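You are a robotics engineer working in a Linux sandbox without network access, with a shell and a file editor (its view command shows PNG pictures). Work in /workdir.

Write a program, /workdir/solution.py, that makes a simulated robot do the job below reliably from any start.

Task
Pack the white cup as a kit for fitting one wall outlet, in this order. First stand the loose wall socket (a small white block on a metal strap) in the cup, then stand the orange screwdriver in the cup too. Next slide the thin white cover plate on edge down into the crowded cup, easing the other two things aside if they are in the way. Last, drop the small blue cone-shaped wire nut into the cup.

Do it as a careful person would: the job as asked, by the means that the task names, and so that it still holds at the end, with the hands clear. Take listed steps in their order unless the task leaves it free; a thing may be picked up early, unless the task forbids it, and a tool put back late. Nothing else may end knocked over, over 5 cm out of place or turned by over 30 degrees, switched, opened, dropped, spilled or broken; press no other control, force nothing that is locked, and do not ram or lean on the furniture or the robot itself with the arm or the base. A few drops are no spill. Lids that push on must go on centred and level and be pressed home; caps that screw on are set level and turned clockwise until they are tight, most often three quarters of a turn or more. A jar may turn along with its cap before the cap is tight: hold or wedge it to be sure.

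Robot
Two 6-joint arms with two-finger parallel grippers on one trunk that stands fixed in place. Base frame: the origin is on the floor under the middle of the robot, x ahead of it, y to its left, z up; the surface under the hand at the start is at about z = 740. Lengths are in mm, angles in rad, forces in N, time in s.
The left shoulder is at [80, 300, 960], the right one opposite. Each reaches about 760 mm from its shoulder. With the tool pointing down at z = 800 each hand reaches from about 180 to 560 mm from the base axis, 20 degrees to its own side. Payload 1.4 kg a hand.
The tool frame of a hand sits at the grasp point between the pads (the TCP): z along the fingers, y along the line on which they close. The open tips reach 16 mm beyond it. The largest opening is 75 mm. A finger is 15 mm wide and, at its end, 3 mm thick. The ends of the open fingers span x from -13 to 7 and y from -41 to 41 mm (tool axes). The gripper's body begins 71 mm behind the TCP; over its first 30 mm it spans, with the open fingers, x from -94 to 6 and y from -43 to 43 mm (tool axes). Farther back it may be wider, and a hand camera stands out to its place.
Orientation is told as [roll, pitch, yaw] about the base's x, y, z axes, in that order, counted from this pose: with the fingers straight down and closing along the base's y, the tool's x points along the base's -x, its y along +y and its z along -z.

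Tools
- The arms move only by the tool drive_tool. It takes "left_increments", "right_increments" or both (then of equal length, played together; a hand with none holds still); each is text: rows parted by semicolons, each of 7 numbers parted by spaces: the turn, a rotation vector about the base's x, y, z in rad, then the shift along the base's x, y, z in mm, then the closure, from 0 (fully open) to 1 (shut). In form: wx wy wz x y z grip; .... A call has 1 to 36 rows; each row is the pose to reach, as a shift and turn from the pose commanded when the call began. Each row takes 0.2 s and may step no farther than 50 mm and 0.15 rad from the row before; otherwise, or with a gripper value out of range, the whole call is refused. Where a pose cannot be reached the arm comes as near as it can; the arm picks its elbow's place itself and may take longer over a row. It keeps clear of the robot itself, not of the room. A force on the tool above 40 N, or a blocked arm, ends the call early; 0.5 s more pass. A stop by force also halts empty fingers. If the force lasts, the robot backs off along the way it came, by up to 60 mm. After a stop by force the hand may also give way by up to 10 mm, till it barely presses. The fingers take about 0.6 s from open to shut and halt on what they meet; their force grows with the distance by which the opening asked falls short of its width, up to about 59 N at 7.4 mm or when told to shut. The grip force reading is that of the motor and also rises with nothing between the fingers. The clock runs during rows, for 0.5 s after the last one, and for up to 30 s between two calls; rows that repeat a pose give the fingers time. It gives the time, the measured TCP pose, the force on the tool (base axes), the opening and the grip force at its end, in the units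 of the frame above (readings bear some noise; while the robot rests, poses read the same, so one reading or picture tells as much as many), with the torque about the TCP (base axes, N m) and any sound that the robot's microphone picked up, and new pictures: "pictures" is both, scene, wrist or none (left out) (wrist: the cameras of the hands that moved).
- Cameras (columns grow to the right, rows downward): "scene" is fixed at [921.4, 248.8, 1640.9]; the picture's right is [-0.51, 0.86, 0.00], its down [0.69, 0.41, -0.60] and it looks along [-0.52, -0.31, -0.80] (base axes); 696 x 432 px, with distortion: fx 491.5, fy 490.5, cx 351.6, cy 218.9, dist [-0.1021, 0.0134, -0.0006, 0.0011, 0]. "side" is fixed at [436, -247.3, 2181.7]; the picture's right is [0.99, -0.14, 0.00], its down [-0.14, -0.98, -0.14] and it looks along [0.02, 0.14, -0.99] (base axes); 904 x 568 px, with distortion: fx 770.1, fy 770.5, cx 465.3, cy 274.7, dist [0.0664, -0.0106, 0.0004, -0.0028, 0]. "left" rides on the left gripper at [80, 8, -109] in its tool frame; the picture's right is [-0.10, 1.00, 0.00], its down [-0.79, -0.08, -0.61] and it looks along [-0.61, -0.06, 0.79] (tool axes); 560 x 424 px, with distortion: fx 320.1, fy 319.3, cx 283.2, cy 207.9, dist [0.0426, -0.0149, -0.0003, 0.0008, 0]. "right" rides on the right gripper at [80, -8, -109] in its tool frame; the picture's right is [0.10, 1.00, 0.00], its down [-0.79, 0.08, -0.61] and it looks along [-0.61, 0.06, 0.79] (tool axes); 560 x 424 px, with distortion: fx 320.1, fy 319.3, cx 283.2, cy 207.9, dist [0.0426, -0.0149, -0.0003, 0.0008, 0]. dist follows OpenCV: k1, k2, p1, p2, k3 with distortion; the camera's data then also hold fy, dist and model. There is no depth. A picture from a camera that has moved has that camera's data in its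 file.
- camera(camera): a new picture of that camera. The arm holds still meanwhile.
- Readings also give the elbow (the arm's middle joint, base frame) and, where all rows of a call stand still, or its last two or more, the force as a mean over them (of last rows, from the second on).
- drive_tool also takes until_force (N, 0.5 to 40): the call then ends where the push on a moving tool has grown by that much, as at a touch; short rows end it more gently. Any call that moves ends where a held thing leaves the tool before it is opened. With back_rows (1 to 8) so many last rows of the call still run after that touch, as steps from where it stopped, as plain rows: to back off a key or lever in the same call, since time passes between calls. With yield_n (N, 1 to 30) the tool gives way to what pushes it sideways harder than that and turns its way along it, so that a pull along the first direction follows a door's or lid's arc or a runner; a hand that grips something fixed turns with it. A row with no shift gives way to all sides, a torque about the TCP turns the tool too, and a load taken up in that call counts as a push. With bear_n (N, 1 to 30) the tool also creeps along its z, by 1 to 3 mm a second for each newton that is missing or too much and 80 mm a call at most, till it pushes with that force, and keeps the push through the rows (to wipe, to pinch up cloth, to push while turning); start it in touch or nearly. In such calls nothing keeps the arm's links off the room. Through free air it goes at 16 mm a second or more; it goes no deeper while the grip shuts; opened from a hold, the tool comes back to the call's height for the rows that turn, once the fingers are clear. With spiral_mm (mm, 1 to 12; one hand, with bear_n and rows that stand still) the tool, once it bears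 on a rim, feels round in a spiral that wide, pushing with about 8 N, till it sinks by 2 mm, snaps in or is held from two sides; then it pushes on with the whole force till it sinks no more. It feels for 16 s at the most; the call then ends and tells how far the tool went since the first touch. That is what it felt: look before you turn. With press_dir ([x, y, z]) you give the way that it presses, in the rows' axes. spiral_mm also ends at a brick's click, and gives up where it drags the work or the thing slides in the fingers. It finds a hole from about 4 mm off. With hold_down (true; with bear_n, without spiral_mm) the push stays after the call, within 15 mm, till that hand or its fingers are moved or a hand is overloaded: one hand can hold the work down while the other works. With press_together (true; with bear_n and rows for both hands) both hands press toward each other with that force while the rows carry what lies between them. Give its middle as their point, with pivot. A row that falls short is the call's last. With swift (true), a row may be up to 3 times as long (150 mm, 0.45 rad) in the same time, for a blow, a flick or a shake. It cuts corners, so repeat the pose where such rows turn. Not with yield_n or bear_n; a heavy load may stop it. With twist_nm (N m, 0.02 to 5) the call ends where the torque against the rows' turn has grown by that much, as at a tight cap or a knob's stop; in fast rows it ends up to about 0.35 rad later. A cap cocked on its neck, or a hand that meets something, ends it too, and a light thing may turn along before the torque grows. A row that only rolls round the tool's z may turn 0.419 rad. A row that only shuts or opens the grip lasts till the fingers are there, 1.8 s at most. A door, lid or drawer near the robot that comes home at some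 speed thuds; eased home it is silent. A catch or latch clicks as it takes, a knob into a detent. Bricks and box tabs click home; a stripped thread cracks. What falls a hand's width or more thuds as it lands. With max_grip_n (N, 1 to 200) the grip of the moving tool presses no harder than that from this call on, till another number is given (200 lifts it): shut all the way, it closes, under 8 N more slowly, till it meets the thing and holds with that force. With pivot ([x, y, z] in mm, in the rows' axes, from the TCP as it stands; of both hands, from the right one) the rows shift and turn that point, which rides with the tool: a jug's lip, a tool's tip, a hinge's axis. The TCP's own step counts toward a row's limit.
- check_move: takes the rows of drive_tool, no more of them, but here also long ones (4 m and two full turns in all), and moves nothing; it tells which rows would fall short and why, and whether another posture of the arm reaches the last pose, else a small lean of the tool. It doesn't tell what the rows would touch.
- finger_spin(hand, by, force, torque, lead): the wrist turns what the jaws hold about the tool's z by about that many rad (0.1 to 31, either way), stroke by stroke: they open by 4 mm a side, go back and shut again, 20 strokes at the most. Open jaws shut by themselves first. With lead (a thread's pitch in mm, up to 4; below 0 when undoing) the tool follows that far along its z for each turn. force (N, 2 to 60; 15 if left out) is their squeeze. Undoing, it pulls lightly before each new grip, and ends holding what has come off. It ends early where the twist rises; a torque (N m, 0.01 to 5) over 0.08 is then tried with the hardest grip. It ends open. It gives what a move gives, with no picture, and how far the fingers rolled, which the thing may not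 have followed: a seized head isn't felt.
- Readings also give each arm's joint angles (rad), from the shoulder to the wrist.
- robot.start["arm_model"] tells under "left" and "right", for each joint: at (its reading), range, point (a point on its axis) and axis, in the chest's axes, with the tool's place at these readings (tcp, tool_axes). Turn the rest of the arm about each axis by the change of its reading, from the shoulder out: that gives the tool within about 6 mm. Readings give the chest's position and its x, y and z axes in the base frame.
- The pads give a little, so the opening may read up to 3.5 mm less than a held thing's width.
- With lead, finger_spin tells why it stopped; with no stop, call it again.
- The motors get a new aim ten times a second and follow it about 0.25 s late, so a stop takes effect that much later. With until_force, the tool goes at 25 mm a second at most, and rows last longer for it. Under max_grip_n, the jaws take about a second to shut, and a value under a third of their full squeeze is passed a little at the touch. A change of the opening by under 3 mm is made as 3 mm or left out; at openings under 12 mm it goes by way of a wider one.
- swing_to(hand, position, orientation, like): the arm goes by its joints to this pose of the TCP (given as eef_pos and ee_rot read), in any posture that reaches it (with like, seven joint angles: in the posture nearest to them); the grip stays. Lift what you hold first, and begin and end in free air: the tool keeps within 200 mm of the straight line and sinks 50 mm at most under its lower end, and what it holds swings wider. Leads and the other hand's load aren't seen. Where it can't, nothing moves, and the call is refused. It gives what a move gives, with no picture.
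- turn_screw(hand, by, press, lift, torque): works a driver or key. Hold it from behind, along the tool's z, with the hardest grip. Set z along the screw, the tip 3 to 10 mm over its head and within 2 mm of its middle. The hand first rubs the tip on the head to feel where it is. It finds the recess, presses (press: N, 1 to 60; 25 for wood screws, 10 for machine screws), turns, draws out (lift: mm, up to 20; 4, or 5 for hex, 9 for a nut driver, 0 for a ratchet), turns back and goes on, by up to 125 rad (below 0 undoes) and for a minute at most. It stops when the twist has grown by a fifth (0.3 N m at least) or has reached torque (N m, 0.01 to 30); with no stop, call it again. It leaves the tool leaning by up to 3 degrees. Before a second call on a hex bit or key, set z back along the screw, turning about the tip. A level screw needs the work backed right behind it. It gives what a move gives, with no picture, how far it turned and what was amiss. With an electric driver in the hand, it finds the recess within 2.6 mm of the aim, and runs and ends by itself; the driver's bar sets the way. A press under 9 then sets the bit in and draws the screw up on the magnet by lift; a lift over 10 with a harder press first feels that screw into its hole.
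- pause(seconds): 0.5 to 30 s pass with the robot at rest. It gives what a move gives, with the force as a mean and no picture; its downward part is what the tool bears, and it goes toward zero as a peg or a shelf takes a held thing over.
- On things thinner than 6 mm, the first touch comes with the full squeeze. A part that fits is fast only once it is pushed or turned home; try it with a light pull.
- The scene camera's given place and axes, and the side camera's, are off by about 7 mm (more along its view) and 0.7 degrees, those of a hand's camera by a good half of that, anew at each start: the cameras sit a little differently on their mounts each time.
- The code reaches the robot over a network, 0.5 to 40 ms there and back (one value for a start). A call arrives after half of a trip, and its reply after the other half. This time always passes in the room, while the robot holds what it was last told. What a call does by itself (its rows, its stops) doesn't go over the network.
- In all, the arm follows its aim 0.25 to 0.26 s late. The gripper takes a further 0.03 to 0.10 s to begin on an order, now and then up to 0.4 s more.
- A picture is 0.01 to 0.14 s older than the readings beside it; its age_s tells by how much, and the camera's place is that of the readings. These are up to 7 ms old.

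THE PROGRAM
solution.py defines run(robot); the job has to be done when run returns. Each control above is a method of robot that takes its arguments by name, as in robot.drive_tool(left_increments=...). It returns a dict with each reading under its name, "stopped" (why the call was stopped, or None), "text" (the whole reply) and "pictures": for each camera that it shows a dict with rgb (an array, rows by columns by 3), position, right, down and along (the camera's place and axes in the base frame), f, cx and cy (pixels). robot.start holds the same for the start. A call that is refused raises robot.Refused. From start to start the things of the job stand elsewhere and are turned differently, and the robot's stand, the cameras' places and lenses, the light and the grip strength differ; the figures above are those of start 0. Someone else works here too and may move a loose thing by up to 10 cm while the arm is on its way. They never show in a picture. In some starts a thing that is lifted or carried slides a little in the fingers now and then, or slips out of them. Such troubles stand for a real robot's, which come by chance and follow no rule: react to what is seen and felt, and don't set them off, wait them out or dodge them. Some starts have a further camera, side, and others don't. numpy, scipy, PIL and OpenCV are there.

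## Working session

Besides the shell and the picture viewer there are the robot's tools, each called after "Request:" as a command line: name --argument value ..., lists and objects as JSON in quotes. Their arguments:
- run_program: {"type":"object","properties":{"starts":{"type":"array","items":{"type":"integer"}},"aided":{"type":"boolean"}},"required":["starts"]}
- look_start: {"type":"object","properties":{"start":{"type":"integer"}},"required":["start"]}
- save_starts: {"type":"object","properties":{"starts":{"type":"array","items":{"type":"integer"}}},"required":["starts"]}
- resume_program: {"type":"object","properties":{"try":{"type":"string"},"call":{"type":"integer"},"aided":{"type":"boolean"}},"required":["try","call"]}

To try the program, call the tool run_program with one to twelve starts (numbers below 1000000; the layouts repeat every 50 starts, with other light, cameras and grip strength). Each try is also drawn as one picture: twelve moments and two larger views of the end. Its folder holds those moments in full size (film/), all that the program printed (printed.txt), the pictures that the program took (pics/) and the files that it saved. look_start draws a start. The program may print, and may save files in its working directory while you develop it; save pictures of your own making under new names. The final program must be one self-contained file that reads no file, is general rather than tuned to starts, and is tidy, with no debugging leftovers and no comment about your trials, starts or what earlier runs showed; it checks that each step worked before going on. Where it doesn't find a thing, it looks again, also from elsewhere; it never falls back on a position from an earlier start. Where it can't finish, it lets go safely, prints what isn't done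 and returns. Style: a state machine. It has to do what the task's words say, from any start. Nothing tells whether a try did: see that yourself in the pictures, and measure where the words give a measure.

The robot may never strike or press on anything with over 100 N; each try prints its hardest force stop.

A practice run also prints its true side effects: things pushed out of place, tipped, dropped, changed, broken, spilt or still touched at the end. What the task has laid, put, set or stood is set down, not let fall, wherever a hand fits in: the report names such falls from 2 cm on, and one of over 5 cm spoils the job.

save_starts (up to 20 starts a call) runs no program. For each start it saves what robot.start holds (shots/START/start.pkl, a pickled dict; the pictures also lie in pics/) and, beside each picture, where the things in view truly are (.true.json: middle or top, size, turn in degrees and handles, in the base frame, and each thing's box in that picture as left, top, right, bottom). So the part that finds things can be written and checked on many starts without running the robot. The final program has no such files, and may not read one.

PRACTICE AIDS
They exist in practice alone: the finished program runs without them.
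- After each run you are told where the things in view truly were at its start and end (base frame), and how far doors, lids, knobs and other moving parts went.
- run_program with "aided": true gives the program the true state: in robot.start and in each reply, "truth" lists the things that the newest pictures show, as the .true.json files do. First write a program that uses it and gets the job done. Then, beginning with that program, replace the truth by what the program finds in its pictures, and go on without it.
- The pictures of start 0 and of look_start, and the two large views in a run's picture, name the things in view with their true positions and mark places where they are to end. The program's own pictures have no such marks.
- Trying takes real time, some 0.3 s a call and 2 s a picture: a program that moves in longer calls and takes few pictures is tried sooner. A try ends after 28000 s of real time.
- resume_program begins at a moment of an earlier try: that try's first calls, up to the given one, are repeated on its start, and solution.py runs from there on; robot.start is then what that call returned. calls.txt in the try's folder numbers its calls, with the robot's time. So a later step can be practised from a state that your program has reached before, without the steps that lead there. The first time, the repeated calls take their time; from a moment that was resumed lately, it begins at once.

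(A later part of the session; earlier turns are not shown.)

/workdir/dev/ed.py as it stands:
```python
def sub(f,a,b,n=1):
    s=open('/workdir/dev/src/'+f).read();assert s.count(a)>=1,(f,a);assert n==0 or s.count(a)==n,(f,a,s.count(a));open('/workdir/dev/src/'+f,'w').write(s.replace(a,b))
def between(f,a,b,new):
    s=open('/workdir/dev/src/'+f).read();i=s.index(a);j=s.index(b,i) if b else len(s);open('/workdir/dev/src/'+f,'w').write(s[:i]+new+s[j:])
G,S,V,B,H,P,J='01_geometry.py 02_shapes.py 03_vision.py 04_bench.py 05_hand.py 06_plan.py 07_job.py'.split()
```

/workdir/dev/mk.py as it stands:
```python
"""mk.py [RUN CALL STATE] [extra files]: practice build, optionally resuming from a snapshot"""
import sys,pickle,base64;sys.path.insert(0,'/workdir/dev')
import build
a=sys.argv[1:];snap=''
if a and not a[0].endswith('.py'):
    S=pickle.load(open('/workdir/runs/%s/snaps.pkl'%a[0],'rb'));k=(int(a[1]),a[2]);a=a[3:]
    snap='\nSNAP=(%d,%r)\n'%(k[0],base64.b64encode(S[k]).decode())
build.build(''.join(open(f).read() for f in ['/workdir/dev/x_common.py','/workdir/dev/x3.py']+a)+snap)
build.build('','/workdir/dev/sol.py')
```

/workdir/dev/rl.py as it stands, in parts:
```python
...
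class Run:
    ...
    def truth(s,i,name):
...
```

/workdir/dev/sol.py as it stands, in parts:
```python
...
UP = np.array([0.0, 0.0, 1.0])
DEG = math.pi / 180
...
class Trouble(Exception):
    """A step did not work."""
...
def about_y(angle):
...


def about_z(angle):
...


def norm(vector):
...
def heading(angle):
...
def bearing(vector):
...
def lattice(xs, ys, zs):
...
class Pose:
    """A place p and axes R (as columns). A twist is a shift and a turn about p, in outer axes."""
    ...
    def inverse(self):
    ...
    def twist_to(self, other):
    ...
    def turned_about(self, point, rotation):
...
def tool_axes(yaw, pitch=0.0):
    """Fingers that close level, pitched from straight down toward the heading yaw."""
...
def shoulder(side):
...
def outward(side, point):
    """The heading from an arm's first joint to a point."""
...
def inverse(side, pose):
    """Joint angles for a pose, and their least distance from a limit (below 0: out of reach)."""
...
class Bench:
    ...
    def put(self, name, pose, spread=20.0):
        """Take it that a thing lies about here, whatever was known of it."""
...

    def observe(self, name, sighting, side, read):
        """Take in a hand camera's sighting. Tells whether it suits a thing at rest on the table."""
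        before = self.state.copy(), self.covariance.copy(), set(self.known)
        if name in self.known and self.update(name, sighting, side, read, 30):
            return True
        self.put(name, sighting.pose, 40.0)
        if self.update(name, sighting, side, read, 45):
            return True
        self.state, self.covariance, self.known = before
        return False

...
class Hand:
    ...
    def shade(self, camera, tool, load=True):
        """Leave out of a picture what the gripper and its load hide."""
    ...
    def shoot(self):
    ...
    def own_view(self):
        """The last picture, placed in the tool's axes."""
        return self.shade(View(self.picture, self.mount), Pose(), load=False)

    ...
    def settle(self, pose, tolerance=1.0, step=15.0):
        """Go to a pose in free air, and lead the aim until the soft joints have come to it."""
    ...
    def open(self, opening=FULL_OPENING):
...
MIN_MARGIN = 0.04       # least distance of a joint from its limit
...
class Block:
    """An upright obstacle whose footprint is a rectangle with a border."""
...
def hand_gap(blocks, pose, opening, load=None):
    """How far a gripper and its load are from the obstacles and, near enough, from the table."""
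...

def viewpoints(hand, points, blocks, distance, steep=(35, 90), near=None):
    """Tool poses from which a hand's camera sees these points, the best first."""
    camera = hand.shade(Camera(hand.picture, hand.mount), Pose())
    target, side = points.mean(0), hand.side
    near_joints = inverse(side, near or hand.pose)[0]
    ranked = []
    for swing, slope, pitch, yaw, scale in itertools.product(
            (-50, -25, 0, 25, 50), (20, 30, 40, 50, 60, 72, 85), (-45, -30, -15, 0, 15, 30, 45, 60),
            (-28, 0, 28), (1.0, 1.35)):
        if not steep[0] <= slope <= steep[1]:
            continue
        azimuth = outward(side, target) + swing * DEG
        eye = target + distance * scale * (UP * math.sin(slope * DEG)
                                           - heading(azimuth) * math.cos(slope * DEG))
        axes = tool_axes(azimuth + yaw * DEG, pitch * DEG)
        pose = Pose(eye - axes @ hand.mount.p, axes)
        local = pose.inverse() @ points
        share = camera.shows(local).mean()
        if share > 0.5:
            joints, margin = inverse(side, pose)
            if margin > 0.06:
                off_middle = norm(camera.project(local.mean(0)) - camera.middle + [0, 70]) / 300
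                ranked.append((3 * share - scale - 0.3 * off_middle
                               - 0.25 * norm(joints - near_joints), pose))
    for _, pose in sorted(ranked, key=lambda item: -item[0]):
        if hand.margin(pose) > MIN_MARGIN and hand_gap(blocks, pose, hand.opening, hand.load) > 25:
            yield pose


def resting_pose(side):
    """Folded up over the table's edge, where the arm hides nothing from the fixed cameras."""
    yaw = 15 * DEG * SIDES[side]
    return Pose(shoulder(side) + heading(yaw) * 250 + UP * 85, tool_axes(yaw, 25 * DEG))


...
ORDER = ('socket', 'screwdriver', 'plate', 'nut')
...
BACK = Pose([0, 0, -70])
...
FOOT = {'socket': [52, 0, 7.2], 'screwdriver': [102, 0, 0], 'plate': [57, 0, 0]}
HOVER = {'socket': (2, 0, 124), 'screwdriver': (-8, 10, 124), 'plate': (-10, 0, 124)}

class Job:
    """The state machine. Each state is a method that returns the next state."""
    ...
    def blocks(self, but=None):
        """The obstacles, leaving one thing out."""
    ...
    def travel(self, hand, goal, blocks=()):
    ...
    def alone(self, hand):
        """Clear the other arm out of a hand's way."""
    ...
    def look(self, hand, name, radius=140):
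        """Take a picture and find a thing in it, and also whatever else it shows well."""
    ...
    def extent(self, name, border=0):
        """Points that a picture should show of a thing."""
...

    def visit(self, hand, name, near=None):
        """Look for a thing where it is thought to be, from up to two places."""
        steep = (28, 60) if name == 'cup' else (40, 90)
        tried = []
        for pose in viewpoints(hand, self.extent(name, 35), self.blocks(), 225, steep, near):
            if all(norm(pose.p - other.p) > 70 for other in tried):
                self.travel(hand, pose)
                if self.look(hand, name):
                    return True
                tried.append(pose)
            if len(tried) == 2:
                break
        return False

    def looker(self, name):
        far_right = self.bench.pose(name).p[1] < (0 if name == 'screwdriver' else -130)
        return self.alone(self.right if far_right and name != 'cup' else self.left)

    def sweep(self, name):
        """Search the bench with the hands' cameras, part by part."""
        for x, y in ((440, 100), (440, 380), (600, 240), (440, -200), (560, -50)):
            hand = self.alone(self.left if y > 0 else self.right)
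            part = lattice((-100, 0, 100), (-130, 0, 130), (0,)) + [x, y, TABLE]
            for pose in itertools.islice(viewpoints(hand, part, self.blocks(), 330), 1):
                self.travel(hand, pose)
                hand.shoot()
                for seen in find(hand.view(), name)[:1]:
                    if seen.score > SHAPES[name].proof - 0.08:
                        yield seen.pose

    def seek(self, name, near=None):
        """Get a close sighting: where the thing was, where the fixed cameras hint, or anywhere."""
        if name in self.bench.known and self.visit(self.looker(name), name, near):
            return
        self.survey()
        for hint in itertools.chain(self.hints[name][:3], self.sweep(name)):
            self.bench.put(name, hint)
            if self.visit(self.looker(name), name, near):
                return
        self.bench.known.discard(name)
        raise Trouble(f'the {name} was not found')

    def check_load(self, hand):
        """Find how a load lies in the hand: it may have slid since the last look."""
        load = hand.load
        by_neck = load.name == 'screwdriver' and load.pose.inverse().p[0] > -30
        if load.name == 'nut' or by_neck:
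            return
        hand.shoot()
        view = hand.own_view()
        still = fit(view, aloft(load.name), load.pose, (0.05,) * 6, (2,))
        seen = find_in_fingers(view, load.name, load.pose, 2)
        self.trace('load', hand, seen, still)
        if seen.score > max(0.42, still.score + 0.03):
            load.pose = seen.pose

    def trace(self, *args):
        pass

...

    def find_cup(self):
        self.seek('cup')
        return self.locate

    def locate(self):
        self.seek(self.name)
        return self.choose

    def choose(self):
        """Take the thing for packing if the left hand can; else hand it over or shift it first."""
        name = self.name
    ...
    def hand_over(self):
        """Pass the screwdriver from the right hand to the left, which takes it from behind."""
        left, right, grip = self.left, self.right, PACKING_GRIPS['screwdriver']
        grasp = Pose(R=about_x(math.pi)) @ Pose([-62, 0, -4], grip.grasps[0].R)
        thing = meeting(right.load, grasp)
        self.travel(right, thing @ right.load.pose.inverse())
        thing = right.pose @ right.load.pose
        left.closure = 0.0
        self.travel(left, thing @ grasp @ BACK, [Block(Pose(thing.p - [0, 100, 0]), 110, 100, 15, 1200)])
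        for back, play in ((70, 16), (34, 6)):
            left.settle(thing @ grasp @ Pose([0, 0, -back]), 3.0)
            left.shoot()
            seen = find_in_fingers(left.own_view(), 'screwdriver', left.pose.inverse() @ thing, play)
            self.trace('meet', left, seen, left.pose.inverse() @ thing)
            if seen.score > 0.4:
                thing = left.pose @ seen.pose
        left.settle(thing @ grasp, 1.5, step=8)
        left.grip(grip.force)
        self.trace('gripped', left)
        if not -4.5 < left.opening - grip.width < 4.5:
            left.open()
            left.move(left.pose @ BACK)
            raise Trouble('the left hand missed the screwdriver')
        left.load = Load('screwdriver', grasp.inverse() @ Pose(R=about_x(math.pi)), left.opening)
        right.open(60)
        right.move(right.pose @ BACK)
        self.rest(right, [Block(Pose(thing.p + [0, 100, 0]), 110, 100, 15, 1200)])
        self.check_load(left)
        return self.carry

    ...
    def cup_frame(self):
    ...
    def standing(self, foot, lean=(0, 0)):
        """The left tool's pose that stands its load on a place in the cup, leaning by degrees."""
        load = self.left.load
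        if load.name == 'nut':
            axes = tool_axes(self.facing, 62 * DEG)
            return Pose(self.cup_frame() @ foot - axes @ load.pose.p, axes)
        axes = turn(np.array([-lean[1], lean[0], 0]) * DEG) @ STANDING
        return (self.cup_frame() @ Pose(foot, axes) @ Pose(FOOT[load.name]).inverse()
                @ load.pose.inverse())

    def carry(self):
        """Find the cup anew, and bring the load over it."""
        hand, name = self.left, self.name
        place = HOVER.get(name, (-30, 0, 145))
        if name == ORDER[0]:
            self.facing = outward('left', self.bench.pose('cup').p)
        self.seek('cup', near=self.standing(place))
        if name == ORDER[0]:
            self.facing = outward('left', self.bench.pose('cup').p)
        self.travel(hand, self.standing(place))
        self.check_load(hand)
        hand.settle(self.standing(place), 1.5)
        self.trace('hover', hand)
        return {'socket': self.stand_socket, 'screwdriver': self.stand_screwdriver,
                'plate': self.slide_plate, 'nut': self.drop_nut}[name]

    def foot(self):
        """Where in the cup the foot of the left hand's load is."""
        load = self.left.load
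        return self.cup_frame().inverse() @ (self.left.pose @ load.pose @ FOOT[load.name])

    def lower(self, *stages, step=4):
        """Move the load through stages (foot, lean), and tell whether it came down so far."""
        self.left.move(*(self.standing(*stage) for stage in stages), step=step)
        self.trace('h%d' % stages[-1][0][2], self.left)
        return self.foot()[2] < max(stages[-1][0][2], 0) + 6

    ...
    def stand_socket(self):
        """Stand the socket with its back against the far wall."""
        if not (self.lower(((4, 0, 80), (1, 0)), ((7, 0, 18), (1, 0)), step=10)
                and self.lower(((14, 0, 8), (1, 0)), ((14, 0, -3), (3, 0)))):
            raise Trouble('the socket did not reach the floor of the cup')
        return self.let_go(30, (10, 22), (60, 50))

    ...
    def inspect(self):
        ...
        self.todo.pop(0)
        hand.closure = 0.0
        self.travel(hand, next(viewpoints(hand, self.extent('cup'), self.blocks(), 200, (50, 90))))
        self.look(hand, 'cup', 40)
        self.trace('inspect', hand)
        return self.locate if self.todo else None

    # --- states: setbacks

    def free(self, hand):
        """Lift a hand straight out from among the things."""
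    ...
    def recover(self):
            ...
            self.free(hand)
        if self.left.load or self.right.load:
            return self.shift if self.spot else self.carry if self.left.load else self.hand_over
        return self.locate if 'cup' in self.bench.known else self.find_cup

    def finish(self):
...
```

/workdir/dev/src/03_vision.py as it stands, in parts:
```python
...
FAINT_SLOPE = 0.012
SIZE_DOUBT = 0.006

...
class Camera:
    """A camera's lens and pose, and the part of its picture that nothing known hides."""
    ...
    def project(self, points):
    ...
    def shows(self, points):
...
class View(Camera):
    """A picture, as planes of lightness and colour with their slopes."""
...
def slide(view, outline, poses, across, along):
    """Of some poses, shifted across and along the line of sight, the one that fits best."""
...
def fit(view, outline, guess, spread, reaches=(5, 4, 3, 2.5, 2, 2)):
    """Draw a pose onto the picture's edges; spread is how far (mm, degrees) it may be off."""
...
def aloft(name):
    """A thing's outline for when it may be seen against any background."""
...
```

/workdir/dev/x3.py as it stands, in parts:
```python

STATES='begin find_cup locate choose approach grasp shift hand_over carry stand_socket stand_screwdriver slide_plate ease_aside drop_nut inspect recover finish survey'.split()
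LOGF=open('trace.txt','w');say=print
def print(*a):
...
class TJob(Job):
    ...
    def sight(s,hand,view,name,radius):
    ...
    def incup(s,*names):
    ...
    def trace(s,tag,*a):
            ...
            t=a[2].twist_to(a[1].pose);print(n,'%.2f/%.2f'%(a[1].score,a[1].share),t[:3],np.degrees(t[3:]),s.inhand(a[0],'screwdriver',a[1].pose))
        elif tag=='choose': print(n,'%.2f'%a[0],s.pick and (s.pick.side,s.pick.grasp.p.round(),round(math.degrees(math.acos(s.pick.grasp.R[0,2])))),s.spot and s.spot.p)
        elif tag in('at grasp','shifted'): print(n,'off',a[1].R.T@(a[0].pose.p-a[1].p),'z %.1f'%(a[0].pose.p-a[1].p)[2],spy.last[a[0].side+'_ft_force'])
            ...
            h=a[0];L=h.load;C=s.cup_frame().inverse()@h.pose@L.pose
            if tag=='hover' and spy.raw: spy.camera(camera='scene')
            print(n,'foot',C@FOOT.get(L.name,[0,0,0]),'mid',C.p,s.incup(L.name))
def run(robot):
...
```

```bash
cd /workdir; python3 - <<'E'
exec(open('/workdir/dev/ed.py').read())
sub(V,'SIZE_DOUBT = ','FAINT_NEAR = 0.04       # seen from close by, mere shading is as steep as this\nSIZE_DOUBT = ')
sub(H,'View(self.picture, self.mount), Pose(), load=False)','View(self.picture, self.mount, FAINT_NEAR), Pose(), load=False)')
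sub(B,'''    def observe(''','''    def loosen(self, name, spread):
        """Allow that a thing may have been nudged."""
        slot = self.slots[name][:2]
        self.covariance[slot, slot] += spread ** 2

    def observe(''')
between(P,'def viewpoints','def resting_pose','''def viewpoints(hand, points, blocks, distance, slopes, azimuths=None):
    """Tool poses from which a hand's camera sees these points, the best first."""
    camera = hand.shade(Camera(hand.picture, hand.mount), Pose())
    target, side, now = points.mean(0), hand.side, hand.joints
    if azimuths is None:
        azimuths = outward(side, target) + np.array([0, -25, 25, -50, 50]) * DEG
    ranked = []
    for (rank, azimuth), slope, pitch, yaw, scale in itertools.product(
            enumerate(azimuths), slopes, range(-40, 70, 10), (-28, 0, 28), (1.0, 1.15, 1.35)):
        if not 35 <= slope + pitch <= 95:
            continue
        eye = target + distance * scale * (UP * math.sin(slope * DEG)
                                           - heading(azimuth) * math.cos(slope * DEG))
        axes = tool_axes(azimuth + yaw * DEG, pitch * DEG)
        pose = Pose(eye - axes @ hand.mount.p, axes)
        local = pose.inverse() @ points
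        share = camera.shows(local).mean()
        if share > 0.5:
            joints, margin = inverse(side, pose)
            if margin > 0.06:
                off_middle = norm(camera.project(local.mean(0)) - camera.middle + [0, 70]) / 300
                ranked.append((3 * share - scale - 0.3 * off_middle - 0.25 * norm(joints - now)
                               - 0.06 * rank, pose))
    for _, pose in sorted(ranked, key=lambda item: -item[0]):
        if hand.margin(pose) > MIN_MARGIN and hand_gap(blocks, pose, hand.opening, hand.load) > 25:
            yield pose


''')
between(J,'    def visit(self','    def looker(','''    def visit(self, hand, name):
        """Look for a thing where it is thought to be, from up to two places."""
        slopes = (30, 40, 50, 60) if name == 'cup' else (40, 50, 60, 72, 85)
        tried = []
        for pose in viewpoints(hand, self.extent(name, 35), self.blocks(), 225, slopes):
            if all(norm(pose.p - other.p) > 70 for other in tried):
                self.travel(hand, pose)
                if self.look(hand, name):
                    return True
                tried.append(pose)
            if len(tried) == 2:
                break
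        return False

''')
sub(J,'self.blocks(), 330), 1)','self.blocks(), 330, (45, 60)), 1)')
sub(J,'def seek(self, name, near=None):','def seek(self, name):')
sub(J,'self.visit(self.looker(name), name, near)','self.visit(self.looker(name), name)',2)
sub(J,'if seen.score > max(0.42, still.score + 0.03):','if seen.score > max(0.3, still.score + 0.03):')
sub(J,'''    def trace(self''','''    def take_post(self):
        """Bring the right hand's camera to where it sees the cup and the room over it from the side."""
        frame, left = self.cup_frame(), self.left.pose.p
        arm = Block(Pose((left + shoulder('left')) / 2, about_z(outward('left', left))),
                    norm((left - shoulder('left'))[:2]) / 2, 0, 70, 1400)
        points = frame @ np.vstack([lattice((-40, 40), (-40, 40), (0, 106)),
                                    lattice((-10,), (-30, 30), (150, 190, 230))])
        self.right.closure = 0.0
        for pose in viewpoints(self.right, points, self.blocks() + [arm], 260, (15, 25),
                               self.facing + np.array([55, 60, 50, 65, 45, 70, 40, 80]) * DEG):
            self.travel(self.right, pose, [arm])
            return

    def watch(self):
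        """With the right hand's camera, find the cup, and how the left hand's load stands to it."""
        left, right, load = self.left, self.right, self.left.load
        right.shoot()
        cup = self.sight(right, left.shade(right.view(), left.pose), 'cup', 130)
        if cup and load and load.name != 'nut':
            view = left.shade(right.view(), left.pose, load=False)
            offset = cup.p - self.bench.pose('cup').p
            tool = left.pose + offset
            poses = [tool @ load.pose.turned_about(np.zeros(3), about_y(tip * DEG))
                     for tip in range(-15, 16, 3)]
            guess = slide(view, aloft(load.name), poses, 12, 3)
            seen = fit(view, aloft(load.name), guess, (4, 4, 4, 2.5, 2.5, 2.5), (3, 2, 2))
            self.trace('watch', left, seen, tool)
            if seen.score > 0.45:
                load.pose = tool.inverse() @ seen.pose
        return cup is not None

    def trace(self''')
between(J,'    def find_cup(self):','    def locate(','''    def find_cup(self):
        """Find the cup with the left hand, and let the right hand's camera learn where that is."""
        self.seek('cup')
        if self.name == ORDER[0]:
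            self.facing = outward('left', self.bench.pose('cup').p)
        self.take_post()
        self.watch()
        return self.carry if self.left.load else self.locate

''')
sub(J,'''        self.travel(left, thing @ grasp @ BACK, [Block(Pose(thing.p - [0, 100, 0]), 110, 100, 15, 1200)])
        for back, play in ((70, 16), (34, 6)):
            left.settle(thing @ grasp @ Pose([0, 0, -back]), 3.0)
''','''        self.travel(left, thing @ grasp @ Pose([30, 0, -70]),
                    [Block(Pose(thing.p - [0, 100, 0]), 110, 100, 15, 1200)])
        for stand_off, play in (([30, 0, -70], 16), ([8, 0, -36], 6)):
            left.settle(thing @ grasp @ Pose(stand_off), 3.0)
''')
sub(J,'''            if seen.score > 0.4:
                thing = left.pose''','''            if seen.score > 0.3:
                thing = left.pose''')
between(J,'    def carry(self):','    def foot(self):','''    def carry(self):
        """Bring the load over the cup, coming from the side that is free."""
        hand, place = self.alone(self.left), np.array(HOVER[self.name])
        before = self.standing(place + [-35, 0, 5], (-8, 0))
        self.travel(hand, before if hand.margin(before) > MIN_MARGIN else self.standing(place))
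        hand.settle(self.standing(place), 3.0, step=10)
        return self.align

    def align(self):
        """Check from the side that the load is over the cup, and put that right."""
        cup = self.bench.pose('cup').p
        self.bench.loosen('cup', 4.0)
        self.take_post()
        if not self.watch() or norm(self.bench.pose('cup').p - cup) > 25:
            raise Trouble('the cup is not where it was')
        self.left.settle(self.standing(HOVER[self.name]), 1.2)
        self.trace('hover', self.left)
        return {'socket': self.stand_socket, 'screwdriver': self.stand_screwdriver,
                'plate': self.slide_plate, 'nut': self.drop_nut}[self.name]

''')
sub(J,"'plate': (-10, 0, 124)}","'plate': (-8, 0, 124),\n         'nut': (-27, 0, 140)}")
sub(J,"axes = tool_axes(self.facing, 62 * DEG)","axes = tool_axes(self.facing, (62 + lean[0]) * DEG)")
sub(J,"return self.foot()[2] < max(stages[-1][0][2], 0) + 6","return self.foot()[2] < max(stages[-1][0][2], 0) + (6 if self.name == 'plate' else 12)")
sub(J,'''        hand.closure = 0.0
        self.travel(hand, next(viewpoints(hand, self.extent('cup'), self.blocks(), 200, (50, 90))))
        self.look(hand, 'cup', 40)
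''','''        hand.closure = 0.0
        self.bench.loosen('cup', 10.0)
        self.watch()
        self.alone(hand)
        for pose in viewpoints(hand, self.extent('cup'), self.blocks(), 200, (40, 50, 60)):
            self.travel(hand, pose)
            break
        self.look(hand, 'cup', 40)
''')
sub(J,'''        if self.left.load or self.right.load:
            return self.shift if self.spot else self.carry if self.left.load else self.hand_over
''','''        if self.left.load or self.right.load:
            self.bench.loosen('cup', 10.0)
            return self.shift if self.spot else self.find_cup if self.left.load else self.hand_over
''')
sub(J,'((14, 0, 8), (1, 0)), ((14, 0, -3), (3, 0))','((12, 0, 8), (1, 0)), ((12, 0, -3), (3, 0))')
s=open('/workdir/dev/x3.py').read()
s=s.replace("carry stand_socket","carry align stand_socket")
s=s.replace("            if tag=='hover' and spy.raw: spy.camera(camera='scene')\n","")
s=s.replace("        elif tag=='choose'","""        elif tag=='watch':
            t=(a[2]@a[0].load.pose).twist_to(a[1].pose);F=s.cup_frame().R.T;C=s.cup_frame().inverse()@a[0].pose@a[2].inverse()@a[1].pose
            print(n,'%.2f/%.2f'%(a[1].score,a[1].share),F@t[:3],np.degrees(F@t[3:]),'mid',C.p,'lean %.1f'%math.degrees(-C.R[0,0]),s.incup(a[0].load.name))
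        elif tag=='choose'""")
open('/workdir/dev/x3.py','w').write(s)
E
python3 dev/mk.py; grep -n "nut" runs/014_start5/trace.txt | tail -12 | cut -c1-200; grep -A12 "grasp nut" runs/014_start5/trace.txt | cut -c1-200
cat > dev/t_post.py <<'E'
from rl import *
from truths import truth
class Rb: pass
for s in (0,4,13,16,27,32,17,36):
    rb=Rb();rb.start=pickle.load(open('shots/%d/start.pkl'%s,'rb'));j=Job(rb);c=truth(s)['cup'][0];j.bench.put('cup',Pose(c));j.facing=outward('left',c)
    out=[]
    j.left.read=Pose(j.cup_frame()@[-15,0,230],tool_axes(j.facing,74*DEG));j.right.read=resting_pose('right')
    j.travel=lambda h,p,b=(): out.append(p)
    j.take_post()
    if out:
        e=j.cup_frame().inverse()@(out[0]@j.right.mount);print(s,c[:2],'eye',e.p,'swing %.0f'%math.degrees(bearing(-e.p)),np.degrees(inverse('right',out[0])[0]).round())
    else: print(s,'none')
E
python3 dev/t_post.py
```

```text
42:      #59 see nut 0.86/1.00  pre [30.5 14.6  0. ] err [ 5.4 -0.7]
183:      #296 see nut 0.83/1.00  pre [-1.6 -1.   0. ] err [ 4.3 -0.2]
213:338   568s locate nut
214:      #340 see nut 0.81/1.00  pre [-4.8  0.   0. ] err [1.4 0.9]
215:340   570s choose nut
217:340   570s approach nut
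218:      #342 see nut 0.81/1.00  pre [-3.4  3.1  0. ] err [0.8 1.6]
219:342   574s grasp nut
220:      #346 see nut 0.83/1.00  pre [-2.8  0.3  0. ] err [0.3 1.4]
223:Setback: the fingers did not close on the nut as they should
224:355   588s finish nut
225:Not in the cup: nut
342   574s grasp nut
      #346 see nut 0.83/1.00  pre [-2.8  0.3  0. ] err [0.3 1.4]
      #352 at grasp off [-2.3  0.5  0.2] z 1.1 [1.1, -0.8, 1.2]
      #353 gripped 19.1 16.0
Setback: the fingers did not close on the nut as they should
355   588s finish nut
Not in the cup: nut
0 [685.  -1.] eye [-198.8 -277.7  202.6] swing 54 [24. 23. 97. 20. 93. -4.]
4 [448. 171.] eye [-163.3 -275.5  260.1] swing 59 [ 59.   7. 105.  29.  79.  14.]
13 [476. 349.] eye [-163.3 -275.5  260.1] swing 59 [ 54.  48.  46.  47.  98. -10.]
16 [602. 354.] eye [-198.8 -277.7  202.6] swing 54 [ 45.  55.  46.  30. 102. -10.]
27 [ 625. -124.] eye [-163.3 -275.5  260.1] swing 59 [ 15.   3. 110.  27.  95.  -6.]
32 [609. -64.] eye [-163.3 -275.5  260.1] swing 59 [ 22.   4. 108.  28.  93.  -3.]
17 [485.  -8.] eye [-163.3 -275.5  260.1] swing 59 [ 47. -11. 122.  32.  75.  18.]
36 [482. 147.] eye [-163.3 -275.5  260.1] swing 59 [ 54.   8. 104.  29.  81.  11.]
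```

```bash
cd /workdir; ls; ls dev dev/src; wc -l dev/src/*.py; ls runs | tail -20
```

```text
dev
pics
runs
shots
solution.py
start0
dev:
__pycache__
back.py
build.py
col.py
cups.py
ed.py
edge0.py
fing.pkl
fingfit.py
held.pkl
kin1.py
kin2.py
kin3.py
kin4.py
kinobs.pkl
lay.py
lib.py
m1.png
m2.png
m_cup.png
m_plate.png
m_socket.png
mk.py
mont.py
objfit.py
objfit2.py
ov.py
plan0.py
rect.py
rl.py
show.py
smoke.py
sol.py
src
summ.py
t_aim.py
t_cl.py
t_cup.py
t_drv.py
t_drv2.py
t_find.py
t_ho.py
t_ih.py
t_kf.py
t_kp.py
t_mv.py
t_mv2.py
t_nut.py
t_plan.py
t_post.py
t_prof.py
t_zone.py
truths.py
v1.py
v2.py
v3.py
viz.py
x1.py
x2.py
x3.py
x4.py
x_common.py

dev/src:
01_geometry.py
02_shapes.py
03_vision.py
04_bench.py
05_hand.py
06_plan.py
07_job.py
  192 dev/src/01_geometry.py
  153 dev/src/02_shapes.py
  353 dev/src/03_vision.py
   97 dev/src/04_bench.py
  161 dev/src/05_hand.py
  254 dev/src/06_plan.py
  528 dev/src/07_job.py
 1738 total
003_start0
004_start13
004_start17
004_start2
004_start25
004_start4
004_start7
005_start7
006_start13
007_start22
008_start22
009_start22
010_start22
011_start22
012_start22
013_start22
014_start0
014_start22
014_start4
014_start5
```

```bash
cd /workdir; cat dev/src/07_job.py
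```

```text
# ----------------------------------------------------------------------------------------- job

ORDER = ('socket', 'screwdriver', 'plate', 'nut')
MAX_SETBACKS = 14
MAX_STEPS = 250
BACK = Pose([0, 0, -70])

# Places in the cup: x away from the left shoulder, y to the left, z over the cup's floor.
STANDING = np.array([[0.0, 0, -1], [0, -1, 0], [-1, 0, 0]])
FOOT = {'socket': [52, 0, 7.2], 'screwdriver': [102, 0, 0], 'plate': [57, 0, 0]}
HOVER = {'socket': (2, 0, 124), 'screwdriver': (-8, 10, 124), 'plate': (-8, 0, 124),
         'nut': (-27, 0, 140)}


class Job:
    """The state machine. Each state is a method that returns the next state."""

    def __init__(self, robot):
        self.robot, self.bench = robot, Bench()
        self.hands = {side: Hand(robot, side, self.bench) for side in SIDES}
        self.left, self.right = self.hands['left'], self.hands['right']
        self.todo = list(ORDER)
        self.setbacks = 0
        self.hints = {}             # where the fixed cameras last showed each thing, best first
        self.near_edge = BENCH[1, 0]    # the table reaches at least this far toward the robot
        self.facing = 0.0           # the heading of the cup's x
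        self.pick = self.spot = None

    def run(self):
        state = self.begin
        for _ in range(MAX_STEPS):
            try:
                state = state()
            except (Trouble, self.robot.Refused) as trouble:
                print('Setback:', trouble)
                self.setbacks += 1
                state = self.recover if self.setbacks <= MAX_SETBACKS else None
            if not state:
                break
        self.finish()

    @property
    def name(self):
        return self.todo[0]

    # --- getting about

    def blocks(self, but=None):
        """The obstacles, leaving one thing out."""
        blocks = [CHEST] + [thing_block(name, self.bench.pose(name))
                            for name in self.bench.known if name != but]
        for name, pose in self.bench.clutter.items():
            blocks += [Block(pose, *part[:3], TABLE + part[3]) for part in CLUTTER[name].bulk]
        if 'screwdriver' not in self.todo:
            blocks.append(Block(Pose(self.cup_frame() @ [26, 8, 0]), 0, 0, 24, FLOOR + 206))
        return blocks

    def travel(self, hand, goal, blocks=()):
        hand.follow(route(hand, goal, self.blocks() + list(blocks)))

    def rest(self, hand, blocks=()):
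        if norm(hand.pose.p - resting_pose(hand.side).p) > 25:
            self.travel(hand, resting_pose(hand.side), blocks)

    def alone(self, hand):
        """Clear the other arm out of a hand's way."""
        self.rest(self.right if hand is self.left else self.left)
        return hand

    # --- finding things

    def survey(self):
        """Look at the whole bench with the fixed cameras."""
        held = [hand.load.name for hand in self.hands.values() if hand.load]
        sightings = {name: [] for name in ['cup'] + self.todo if name not in held}
        for hand in self.hands.values():
            self.rest(hand)
        for camera in sorted(set(self.robot.start['pictures']) - set(SIDES)):
            picture = self.robot.camera(camera=camera)['pictures'][camera]
            view = View(picture, camera_pose(picture))
            for name, found in sightings.items():
                for seen in find(view, name):
                    place = view.on_level(view.project(seen.pose.p), SHAPES[name].height)
                    found.append((seen.score, Pose(place, seen.pose.R)))
            for name in set(CLUTTER) - set(self.bench.clutter):
                self.note_clutter(view, name)
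        for name, found in sightings.items():
            self.hints[name] = []
            for score, pose in sorted(found, key=lambda item: -item[0]):
                if score > SHAPES[name].proof - 0.08 and all(norm(pose.p - other.p) > 60
                                                             for other in self.hints[name]):
                    self.hints[name].append(pose)
            if self.hints[name] and (name not in self.bench.known
                                     or norm(self.hints[name][0].p - self.bench.pose(name).p) > 45):
                self.bench.put(name, self.hints[name][0])

    def note_clutter(self, view, name):
        seen = find_clutter(view, name)
        if seen:
            self.bench.clutter[name] = seen.pose

    def sight(self, hand, view, name, radius):
        """Find a thing in a hand's picture, within a radius of where it is thought to be."""
        expected = self.bench.pose(name)
        window = np.array([expected.p[:2] - radius, expected.p[:2] + radius])
        for seen in find(view, name, window, expected)[:2]:
            from_tool = hand.pose.inverse() @ seen.pose
            if seen.score > SHAPES[name].proof and self.bench.observe(name, seen, hand.side, hand.read):
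                if name != 'cup':
                    self.near_edge = min(self.near_edge,
                                         footprint(name, self.bench.pose(name))[:, 0].min())
                return hand.pose @ from_tool
        return None

    def look(self, hand, name, radius=140):
        """Take a picture and find a thing in it, and also whatever else it shows well."""
        hand.shoot()
        if not self.sight(hand, hand.view(), name, radius):
            return False
        view = hand.view()
        for other in sorted(self.bench.known - {name}):
            if view.shows(self.extent(other)).mean() > 0.85:
                self.sight(hand, view, other, 40)
        for other in CLUTTER:
            self.note_clutter(view, other)
        return True

    def extent(self, name, border=0):
        """Points that a picture should show of a thing."""
        length, width, _ = SHAPES[name].half + border
        points = lattice((-length, 0, length), (-width, 0, width), (0,))
        if name == 'cup':
            points = np.vstack([CUP_RIM[40::4, :3], lattice((-30, 30), (-30, 30), (-60,))])
        return self.bench.pose(name) @ points

    def visit(self, hand, name):
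        """Look for a thing where it is thought to be, from up to two places."""
        slopes = (30, 40, 50, 60) if name == 'cup' else (40, 50, 60, 72, 85)
        tried = []
        for pose in viewpoints(hand, self.extent(name, 35), self.blocks(), 225, slopes):
            if all(norm(pose.p - other.p) > 70 for other in tried):
                self.travel(hand, pose)
                if self.look(hand, name):
                    return True
                tried.append(pose)
            if len(tried) == 2:
                break
        return False

    def looker(self, name):
        far_right = self.bench.pose(name).p[1] < (0 if name == 'screwdriver' else -130)
        return self.alone(self.right if far_right and name != 'cup' else self.left)

    def sweep(self, name):
        """Search the bench with the hands' cameras, part by part."""
        for x, y in ((440, 100), (440, 380), (600, 240), (440, -200), (560, -50)):
            hand = self.alone(self.left if y > 0 else self.right)
            part = lattice((-100, 0, 100), (-130, 0, 130), (0,)) + [x, y, TABLE]
            for pose in itertools.islice(viewpoints(hand, part, self.blocks(), 330, (45, 60)), 1):
                self.travel(hand, pose)
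                hand.shoot()
                for seen in find(hand.view(), name)[:1]:
                    if seen.score > SHAPES[name].proof - 0.08:
                        yield seen.pose

    def seek(self, name):
        """Get a close sighting: where the thing was, where the fixed cameras hint, or anywhere."""
        if name in self.bench.known and self.visit(self.looker(name), name):
            return
        self.survey()
        for hint in itertools.chain(self.hints[name][:3], self.sweep(name)):
            self.bench.put(name, hint)
            if self.visit(self.looker(name), name):
                return
        self.bench.known.discard(name)
        raise Trouble(f'the {name} was not found')

    def check_load(self, hand):
        """Find how a load lies in the hand: it may have slid since the last look."""
        load = hand.load
        by_neck = load.name == 'screwdriver' and load.pose.inverse().p[0] > -30
        if load.name == 'nut' or by_neck:
            return
        hand.shoot()
        view = hand.own_view()
        still = fit(view, aloft(load.name), load.pose, (0.05,) * 6, (2,))
        seen = find_in_fingers(view, load.name, load.pose, 2)
        self.trace('load', hand, seen, still)
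        if seen.score > max(0.3, still.score + 0.03):
            load.pose = seen.pose

    def take_post(self):
        """Bring the right hand's camera to where it sees the cup and the room over it from the side."""
        frame, left = self.cup_frame(), self.left.pose.p
        arm = Block(Pose((left + shoulder('left')) / 2, about_z(outward('left', left))),
                    norm((left - shoulder('left'))[:2]) / 2, 0, 70, 1400)
        points = frame @ np.vstack([lattice((-40, 40), (-40, 40), (0, 106)),
                                    lattice((-10,), (-30, 30), (150, 190, 230))])
        self.right.closure = 0.0
        for pose in viewpoints(self.right, points, self.blocks() + [arm], 260, (15, 25),
                               self.facing + np.array([55, 60, 50, 65, 45, 70, 40, 80]) * DEG):
            self.travel(self.right, pose, [arm])
            return

    def watch(self):
        """With the right hand's camera, find the cup, and how the left hand's load stands to it."""
        left, right, load = self.left, self.right, self.left.load
        right.shoot()
        cup = self.sight(right, left.shade(right.view(), left.pose), 'cup', 130)
        if cup and load and load.name != 'nut':
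            view = left.shade(right.view(), left.pose, load=False)
            offset = cup.p - self.bench.pose('cup').p
            tool = left.pose + offset
            poses = [tool @ load.pose.turned_about(np.zeros(3), about_y(tip * DEG))
                     for tip in range(-15, 16, 3)]
            guess = slide(view, aloft(load.name), poses, 12, 3)
            seen = fit(view, aloft(load.name), guess, (4, 4, 4, 2.5, 2.5, 2.5), (3, 2, 2))
            self.trace('watch', left, seen, tool)
            if seen.score > 0.45:
                load.pose = tool.inverse() @ seen.pose
        return cup is not None

    def trace(self, *args):
        pass

    # --- states: fetching

    def begin(self):
        self.survey()
        for name in self.bench.known - {'cup'}:
            self.near_edge = min(self.near_edge,
                                 footprint(name, self.bench.pose(name))[:, 0].min() + 20)
        return self.find_cup

    def find_cup(self):
        """Find the cup with the left hand, and let the right hand's camera learn where that is."""
        self.seek('cup')
        if self.name == ORDER[0]:
            self.facing = outward('left', self.bench.pose('cup').p)
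        self.take_post()
        self.watch()
        return self.carry if self.left.load else self.locate

    def locate(self):
        self.seek(self.name)
        return self.choose

    def choose(self):
        """Take the thing for packing if the left hand can; else hand it over or shift it first."""
        name = self.name
        pose, blocks = self.bench.pose(name), self.blocks(but=name)
        options = [(pick.worth + 0.4, pick, None)
                   for pick in picks(['left'], PACKING_GRIPS[name], pose, blocks)[:1]]
        if name == 'screwdriver':
            options += [(pick.worth + 0.3, pick, None)
                        for pick in picks(['right'], SHIFTING_GRIPS[name], pose, blocks)[:1]]
        if name in SHIFTING_GRIPS and not any(worth > 0.95 for worth, _, _ in options):
            options.append(plan_shift(name, pose, blocks, self.near_edge))
        worth, self.pick, self.spot = max(options, key=lambda option: option[0],
                                          default=(0, None, None))
        self.trace('choose', worth)
        if not self.pick:
            raise Trouble(f'no hand can get at the {name}')
        return self.approach

    def thing(self):
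        """The thing's pose as last seen, turned the way round that the pick has it."""
        return min(ways_round(self.name, self.bench.pose(self.name)),
                   key=lambda pose: norm(self.pick.thing.twist_to(pose)[3:]))

    def approach(self):
        """Bring the open fingers over the thing, making sure that it is still there."""
        hand, name = self.alone(self.hands[self.pick.side]), self.name
        hand.closure = 1 - self.pick.grip.opening / FULL_OPENING
        self.travel(hand, self.thing() @ self.pick.grasp + LIFT)
        if not self.look(hand, name):
            raise Trouble(f'the {name} is not where it was')
        moved = self.pick.thing.twist_to(self.thing())
        if norm(moved[:3]) > 12 or norm(moved[3:]) > 8 * DEG:
            return self.choose
        return self.grasp

    def line_up(self, hand, height):
        """Hover over the grasp, and give the thing's pose as the hand's camera sees it from there."""
        hand.settle(self.thing() @ self.pick.grasp + UP * height, 2.0, step=10)
        hand.shoot()
        seen = self.sight(hand, hand.view(), self.name, 20)
        thing = self.thing()
        if not seen or self.name == 'nut':
            return thing
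        twists = [thing.twist_to(pose) for pose in ways_round(self.name, seen)]
        return thing.twisted(min(twists, key=lambda twist: norm(twist[3:])) * [1, 1, 0.6, 0.4, 0.4, 1])

    def grasp(self):
        hand, name, grip = self.hands[self.pick.side], self.name, self.pick.grip
        if name == 'plate':
            for _ in range(4):
                thing = self.line_up(hand, 14)
                tool = thing @ self.pick.grasp
                hand.settle(tool + UP * 11, 0.8)
                hand.move(tool - UP * 3.5, step=3)
                self.trace('at grasp', hand, tool)
                if hand.pose.p[2] - tool.p[2] < 3:
                    break
            hand.relax()
        else:
            thing = self.line_up(hand, 32)
            tool = thing @ self.pick.grasp
            hand.settle(tool + UP * 10, 1.2, step=8)
            hand.move(tool, step=4)
        self.trace('at grasp', hand, tool)
        hand.grip(grip.force)
        self.trace('gripped', hand)
        if not -4.5 < hand.opening - grip.width < 4.5:
            hand.open(grip.opening)
            hand.move(tool + LIFT)
            raise Trouble(f'the fingers did not close on the {name} as they should')
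        held = hand.pose.inverse() @ thing
        held.p[1] = 0
        hand.load = Load(name, held, hand.opening)
        self.bench.known.discard(name)
        hand.move(tool + UP * 25, tool + LIFT)
        self.check_load(hand)
        if self.spot:
            return self.shift
        return self.carry if hand is self.left else self.hand_over

    def put_down(self, hand, spot):
        name, opening = hand.load.name, min(FULL_OPENING, hand.load.width + 24)
        self.travel(hand, spot @ hand.load.pose.inverse() + LIFT)
        self.check_load(hand)
        tool = spot @ hand.load.pose.inverse()
        hand.settle(tool + UP * 14, 2.0)
        hand.move(tool - UP * 3, step=4)
        hand.relax()
        self.trace('shifted', hand, tool)
        hand.open(opening)
        self.bench.put(name, spot, 6.0)
        hand.move(tool + UP * 20, tool + LIFT)

    def shift(self):
        """Put the thing down again, where the left hand can take it for packing."""
        self.put_down(self.hands[self.pick.side], self.spot)
        return self.choose

    def hand_over(self):
        """Pass the screwdriver from the right hand to the left, which takes it from behind."""
        left, right, grip = self.left, self.right, PACKING_GRIPS['screwdriver']
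        grasp = Pose(R=about_x(math.pi)) @ Pose([-62, 0, -4], grip.grasps[0].R)
        thing = meeting(right.load, grasp)
        self.travel(right, thing @ right.load.pose.inverse())
        thing = right.pose @ right.load.pose
        left.closure = 0.0
        self.travel(left, thing @ grasp @ Pose([30, 0, -70]),
                    [Block(Pose(thing.p - [0, 100, 0]), 110, 100, 15, 1200)])
        for stand_off, play in (([30, 0, -70], 16), ([8, 0, -36], 6)):
            left.settle(thing @ grasp @ Pose(stand_off), 3.0)
            left.shoot()
            seen = find_in_fingers(left.own_view(), 'screwdriver', left.pose.inverse() @ thing, play)
            self.trace('meet', left, seen, left.pose.inverse() @ thing)
            if seen.score > 0.3:
                thing = left.pose @ seen.pose
        left.settle(thing @ grasp, 1.5, step=8)
        left.grip(grip.force)
        self.trace('gripped', left)
        if not -4.5 < left.opening - grip.width < 4.5:
            left.open()
            left.move(left.pose @ BACK)
            raise Trouble('the left hand missed the screwdriver')
        left.load = Load('screwdriver', grasp.inverse() @ Pose(R=about_x(math.pi)), left.opening)
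        right.open(60)
        right.move(right.pose @ BACK)
        self.rest(right, [Block(Pose(thing.p + [0, 100, 0]), 110, 100, 15, 1200)])
        self.check_load(left)
        return self.carry

    # --- states: packing

    def cup_frame(self):
        return Pose([*self.bench.pose('cup').p[:2], FLOOR], about_z(self.facing))

    def standing(self, foot, lean=(0, 0)):
        """The left tool's pose that stands its load on a place in the cup, leaning by degrees."""
        load = self.left.load
        if load.name == 'nut':
            axes = tool_axes(self.facing, (62 + lean[0]) * DEG)
            return Pose(self.cup_frame() @ foot - axes @ load.pose.p, axes)
        axes = turn(np.array([-lean[1], lean[0], 0]) * DEG) @ STANDING
        return (self.cup_frame() @ Pose(foot, axes) @ Pose(FOOT[load.name]).inverse()
                @ load.pose.inverse())

    def carry(self):
        """Bring the load over the cup, coming from the side that is free."""
        hand, place = self.alone(self.left), np.array(HOVER[self.name])
        before = self.standing(place + [-35, 0, 5], (-8, 0))
        self.travel(hand, before if hand.margin(before) > MIN_MARGIN else self.standing(place))
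        hand.settle(self.standing(place), 3.0, step=10)
        return self.align

    def align(self):
        """Check from the side that the load is over the cup, and put that right."""
        cup = self.bench.pose('cup').p
        self.bench.loosen('cup', 4.0)
        self.take_post()
        if not self.watch() or norm(self.bench.pose('cup').p - cup) > 25:
            raise Trouble('the cup is not where it was')
        self.left.settle(self.standing(HOVER[self.name]), 1.2)
        self.trace('hover', self.left)
        return {'socket': self.stand_socket, 'screwdriver': self.stand_screwdriver,
                'plate': self.slide_plate, 'nut': self.drop_nut}[self.name]

    def foot(self):
        """Where in the cup the foot of the left hand's load is."""
        load = self.left.load
        return self.cup_frame().inverse() @ (self.left.pose @ load.pose @ FOOT[load.name])

    def lower(self, *stages, step=4):
        """Move the load through stages (foot, lean), and tell whether it came down so far."""
        self.left.move(*(self.standing(*stage) for stage in stages), step=step)
        self.trace('h%d' % stages[-1][0][2], self.left)
        return self.foot()[2] < max(stages[-1][0][2], 0) + (6 if self.name == 'plate' else 12)

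    def let_go(self, opening, *way_out):
        """Open the left hand, and leave by shifts given as (back along the fingers, up)."""
        hand = self.left
        self.trace('down', hand)
        hand.relax()
        hand.open(opening)
        pose = hand.pose
        hand.move(*(pose @ Pose([0, 0, -back]) + UP * up for back, up in way_out), step=10)
        return self.inspect

    def stand_socket(self):
        """Stand the socket with its back against the far wall."""
        if not (self.lower(((4, 0, 80), (1, 0)), ((7, 0, 18), (1, 0)), step=10)
                and self.lower(((12, 0, 8), (1, 0)), ((12, 0, -3), (3, 0)))):
            raise Trouble('the socket did not reach the floor of the cup')
        return self.let_go(30, (10, 22), (60, 50))

    def stand_screwdriver(self):
        """Stand the screwdriver's tip beside the socket, and lean its handle on the far wall."""
        self.left.settle(self.standing((-8, 14, 22)), 1.5, step=12)
        if not self.lower(((-4, 26, 14), (0, -2)), ((9, 29, 10), (4, -5)), ((9, 29, -3), (6, -5))):
            raise Trouble('the screwdriver did not reach the floor of the cup')
        return self.let_go(FULL_OPENING, (40, 0), (80, 10))

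    def slide_plate(self):
        """Slide the plate down across the middle of the cup."""
        for stage in (((-9, 0, 75), (0, 0)), ((-4, 0, 48), (0, 0)), ((-2, 0, 25), (1, 0)),
                      ((-1, 0, 4), (3, 0))):
            if not self.lower(stage, step=6):
                return self.ease_aside
        return self.let_go(FULL_OPENING, (20, 4), (70, 25))

    def ease_aside(self):
        """Ease what stops the plate toward the far wall, and draw the plate out to try again."""
        foot = self.foot() * [1, 0, 1]
        self.left.move(*(self.standing(foot + shift) for shift in ([0, 0, 4], [14, 0, 8], [0, 0, 12])),
                       step=3)
        raise Trouble('something was in the way of the plate')

    def drop_nut(self):
        self.left.settle(self.standing((-27, 0, 113)), 1.5, step=8)
        return self.let_go(34, (15, 15), (70, 30))

    def inspect(self):
        """Look into the cup."""
        hand = self.left
        self.todo.pop(0)
        hand.closure = 0.0
        self.bench.loosen('cup', 10.0)
        self.watch()
        self.alone(hand)
        for pose in viewpoints(hand, self.extent('cup'), self.blocks(), 200, (40, 50, 60)):
            self.travel(hand, pose)
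            break
        self.look(hand, 'cup', 40)
        self.trace('inspect', hand)
        return self.locate if self.todo else None

    # --- states: setbacks

    def free(self, hand):
        """Lift a hand straight out from among the things."""
        if not hand.load:
            hand.open()
        pose = hand.pose
        for _ in range(8):
            if (hand_gap(self.blocks(), pose, hand.opening, hand.load) < 12
                    and hand.margin(pose + UP * 20) > 0):
                pose = pose + UP * 20
        if pose.p[2] > hand.pose.p[2]:
            hand.move(pose, step=10)

    def recover(self):
        """Get the hands clear, and take the step up again from what they hold."""
        if self.left.load and self.right.load:
            self.right.open()
        if norm(self.left.pose.p - self.right.pose.p) < 130:
            empty = self.right if self.left.load else self.left
            empty.open()
            empty.move(empty.pose @ BACK)
        for hand in self.hands.values():
            self.free(hand)
        if self.left.load or self.right.load:
            self.bench.loosen('cup', 10.0)
            return self.shift if self.spot else self.find_cup if self.left.load else self.hand_over
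        return self.locate if 'cup' in self.bench.known else self.find_cup

    def finish(self):
        """Put down what is still held, fold the arms away, and tell what is not done."""
        for hand in self.hands.values():
            try:
                if self.todo:
                    self.free(hand)
                spot = hand.load and plan_put_down(hand, self.blocks(), self.near_edge)
                if spot:
                    self.put_down(hand, spot)
                self.rest(hand)
            except (Trouble, self.robot.Refused) as trouble:
                print('Setback:', trouble)
        print('Not in the cup: ' + ', '.join(self.todo) if self.todo else 'The cup is packed.')


def run(robot):
    Job(robot).run()
```

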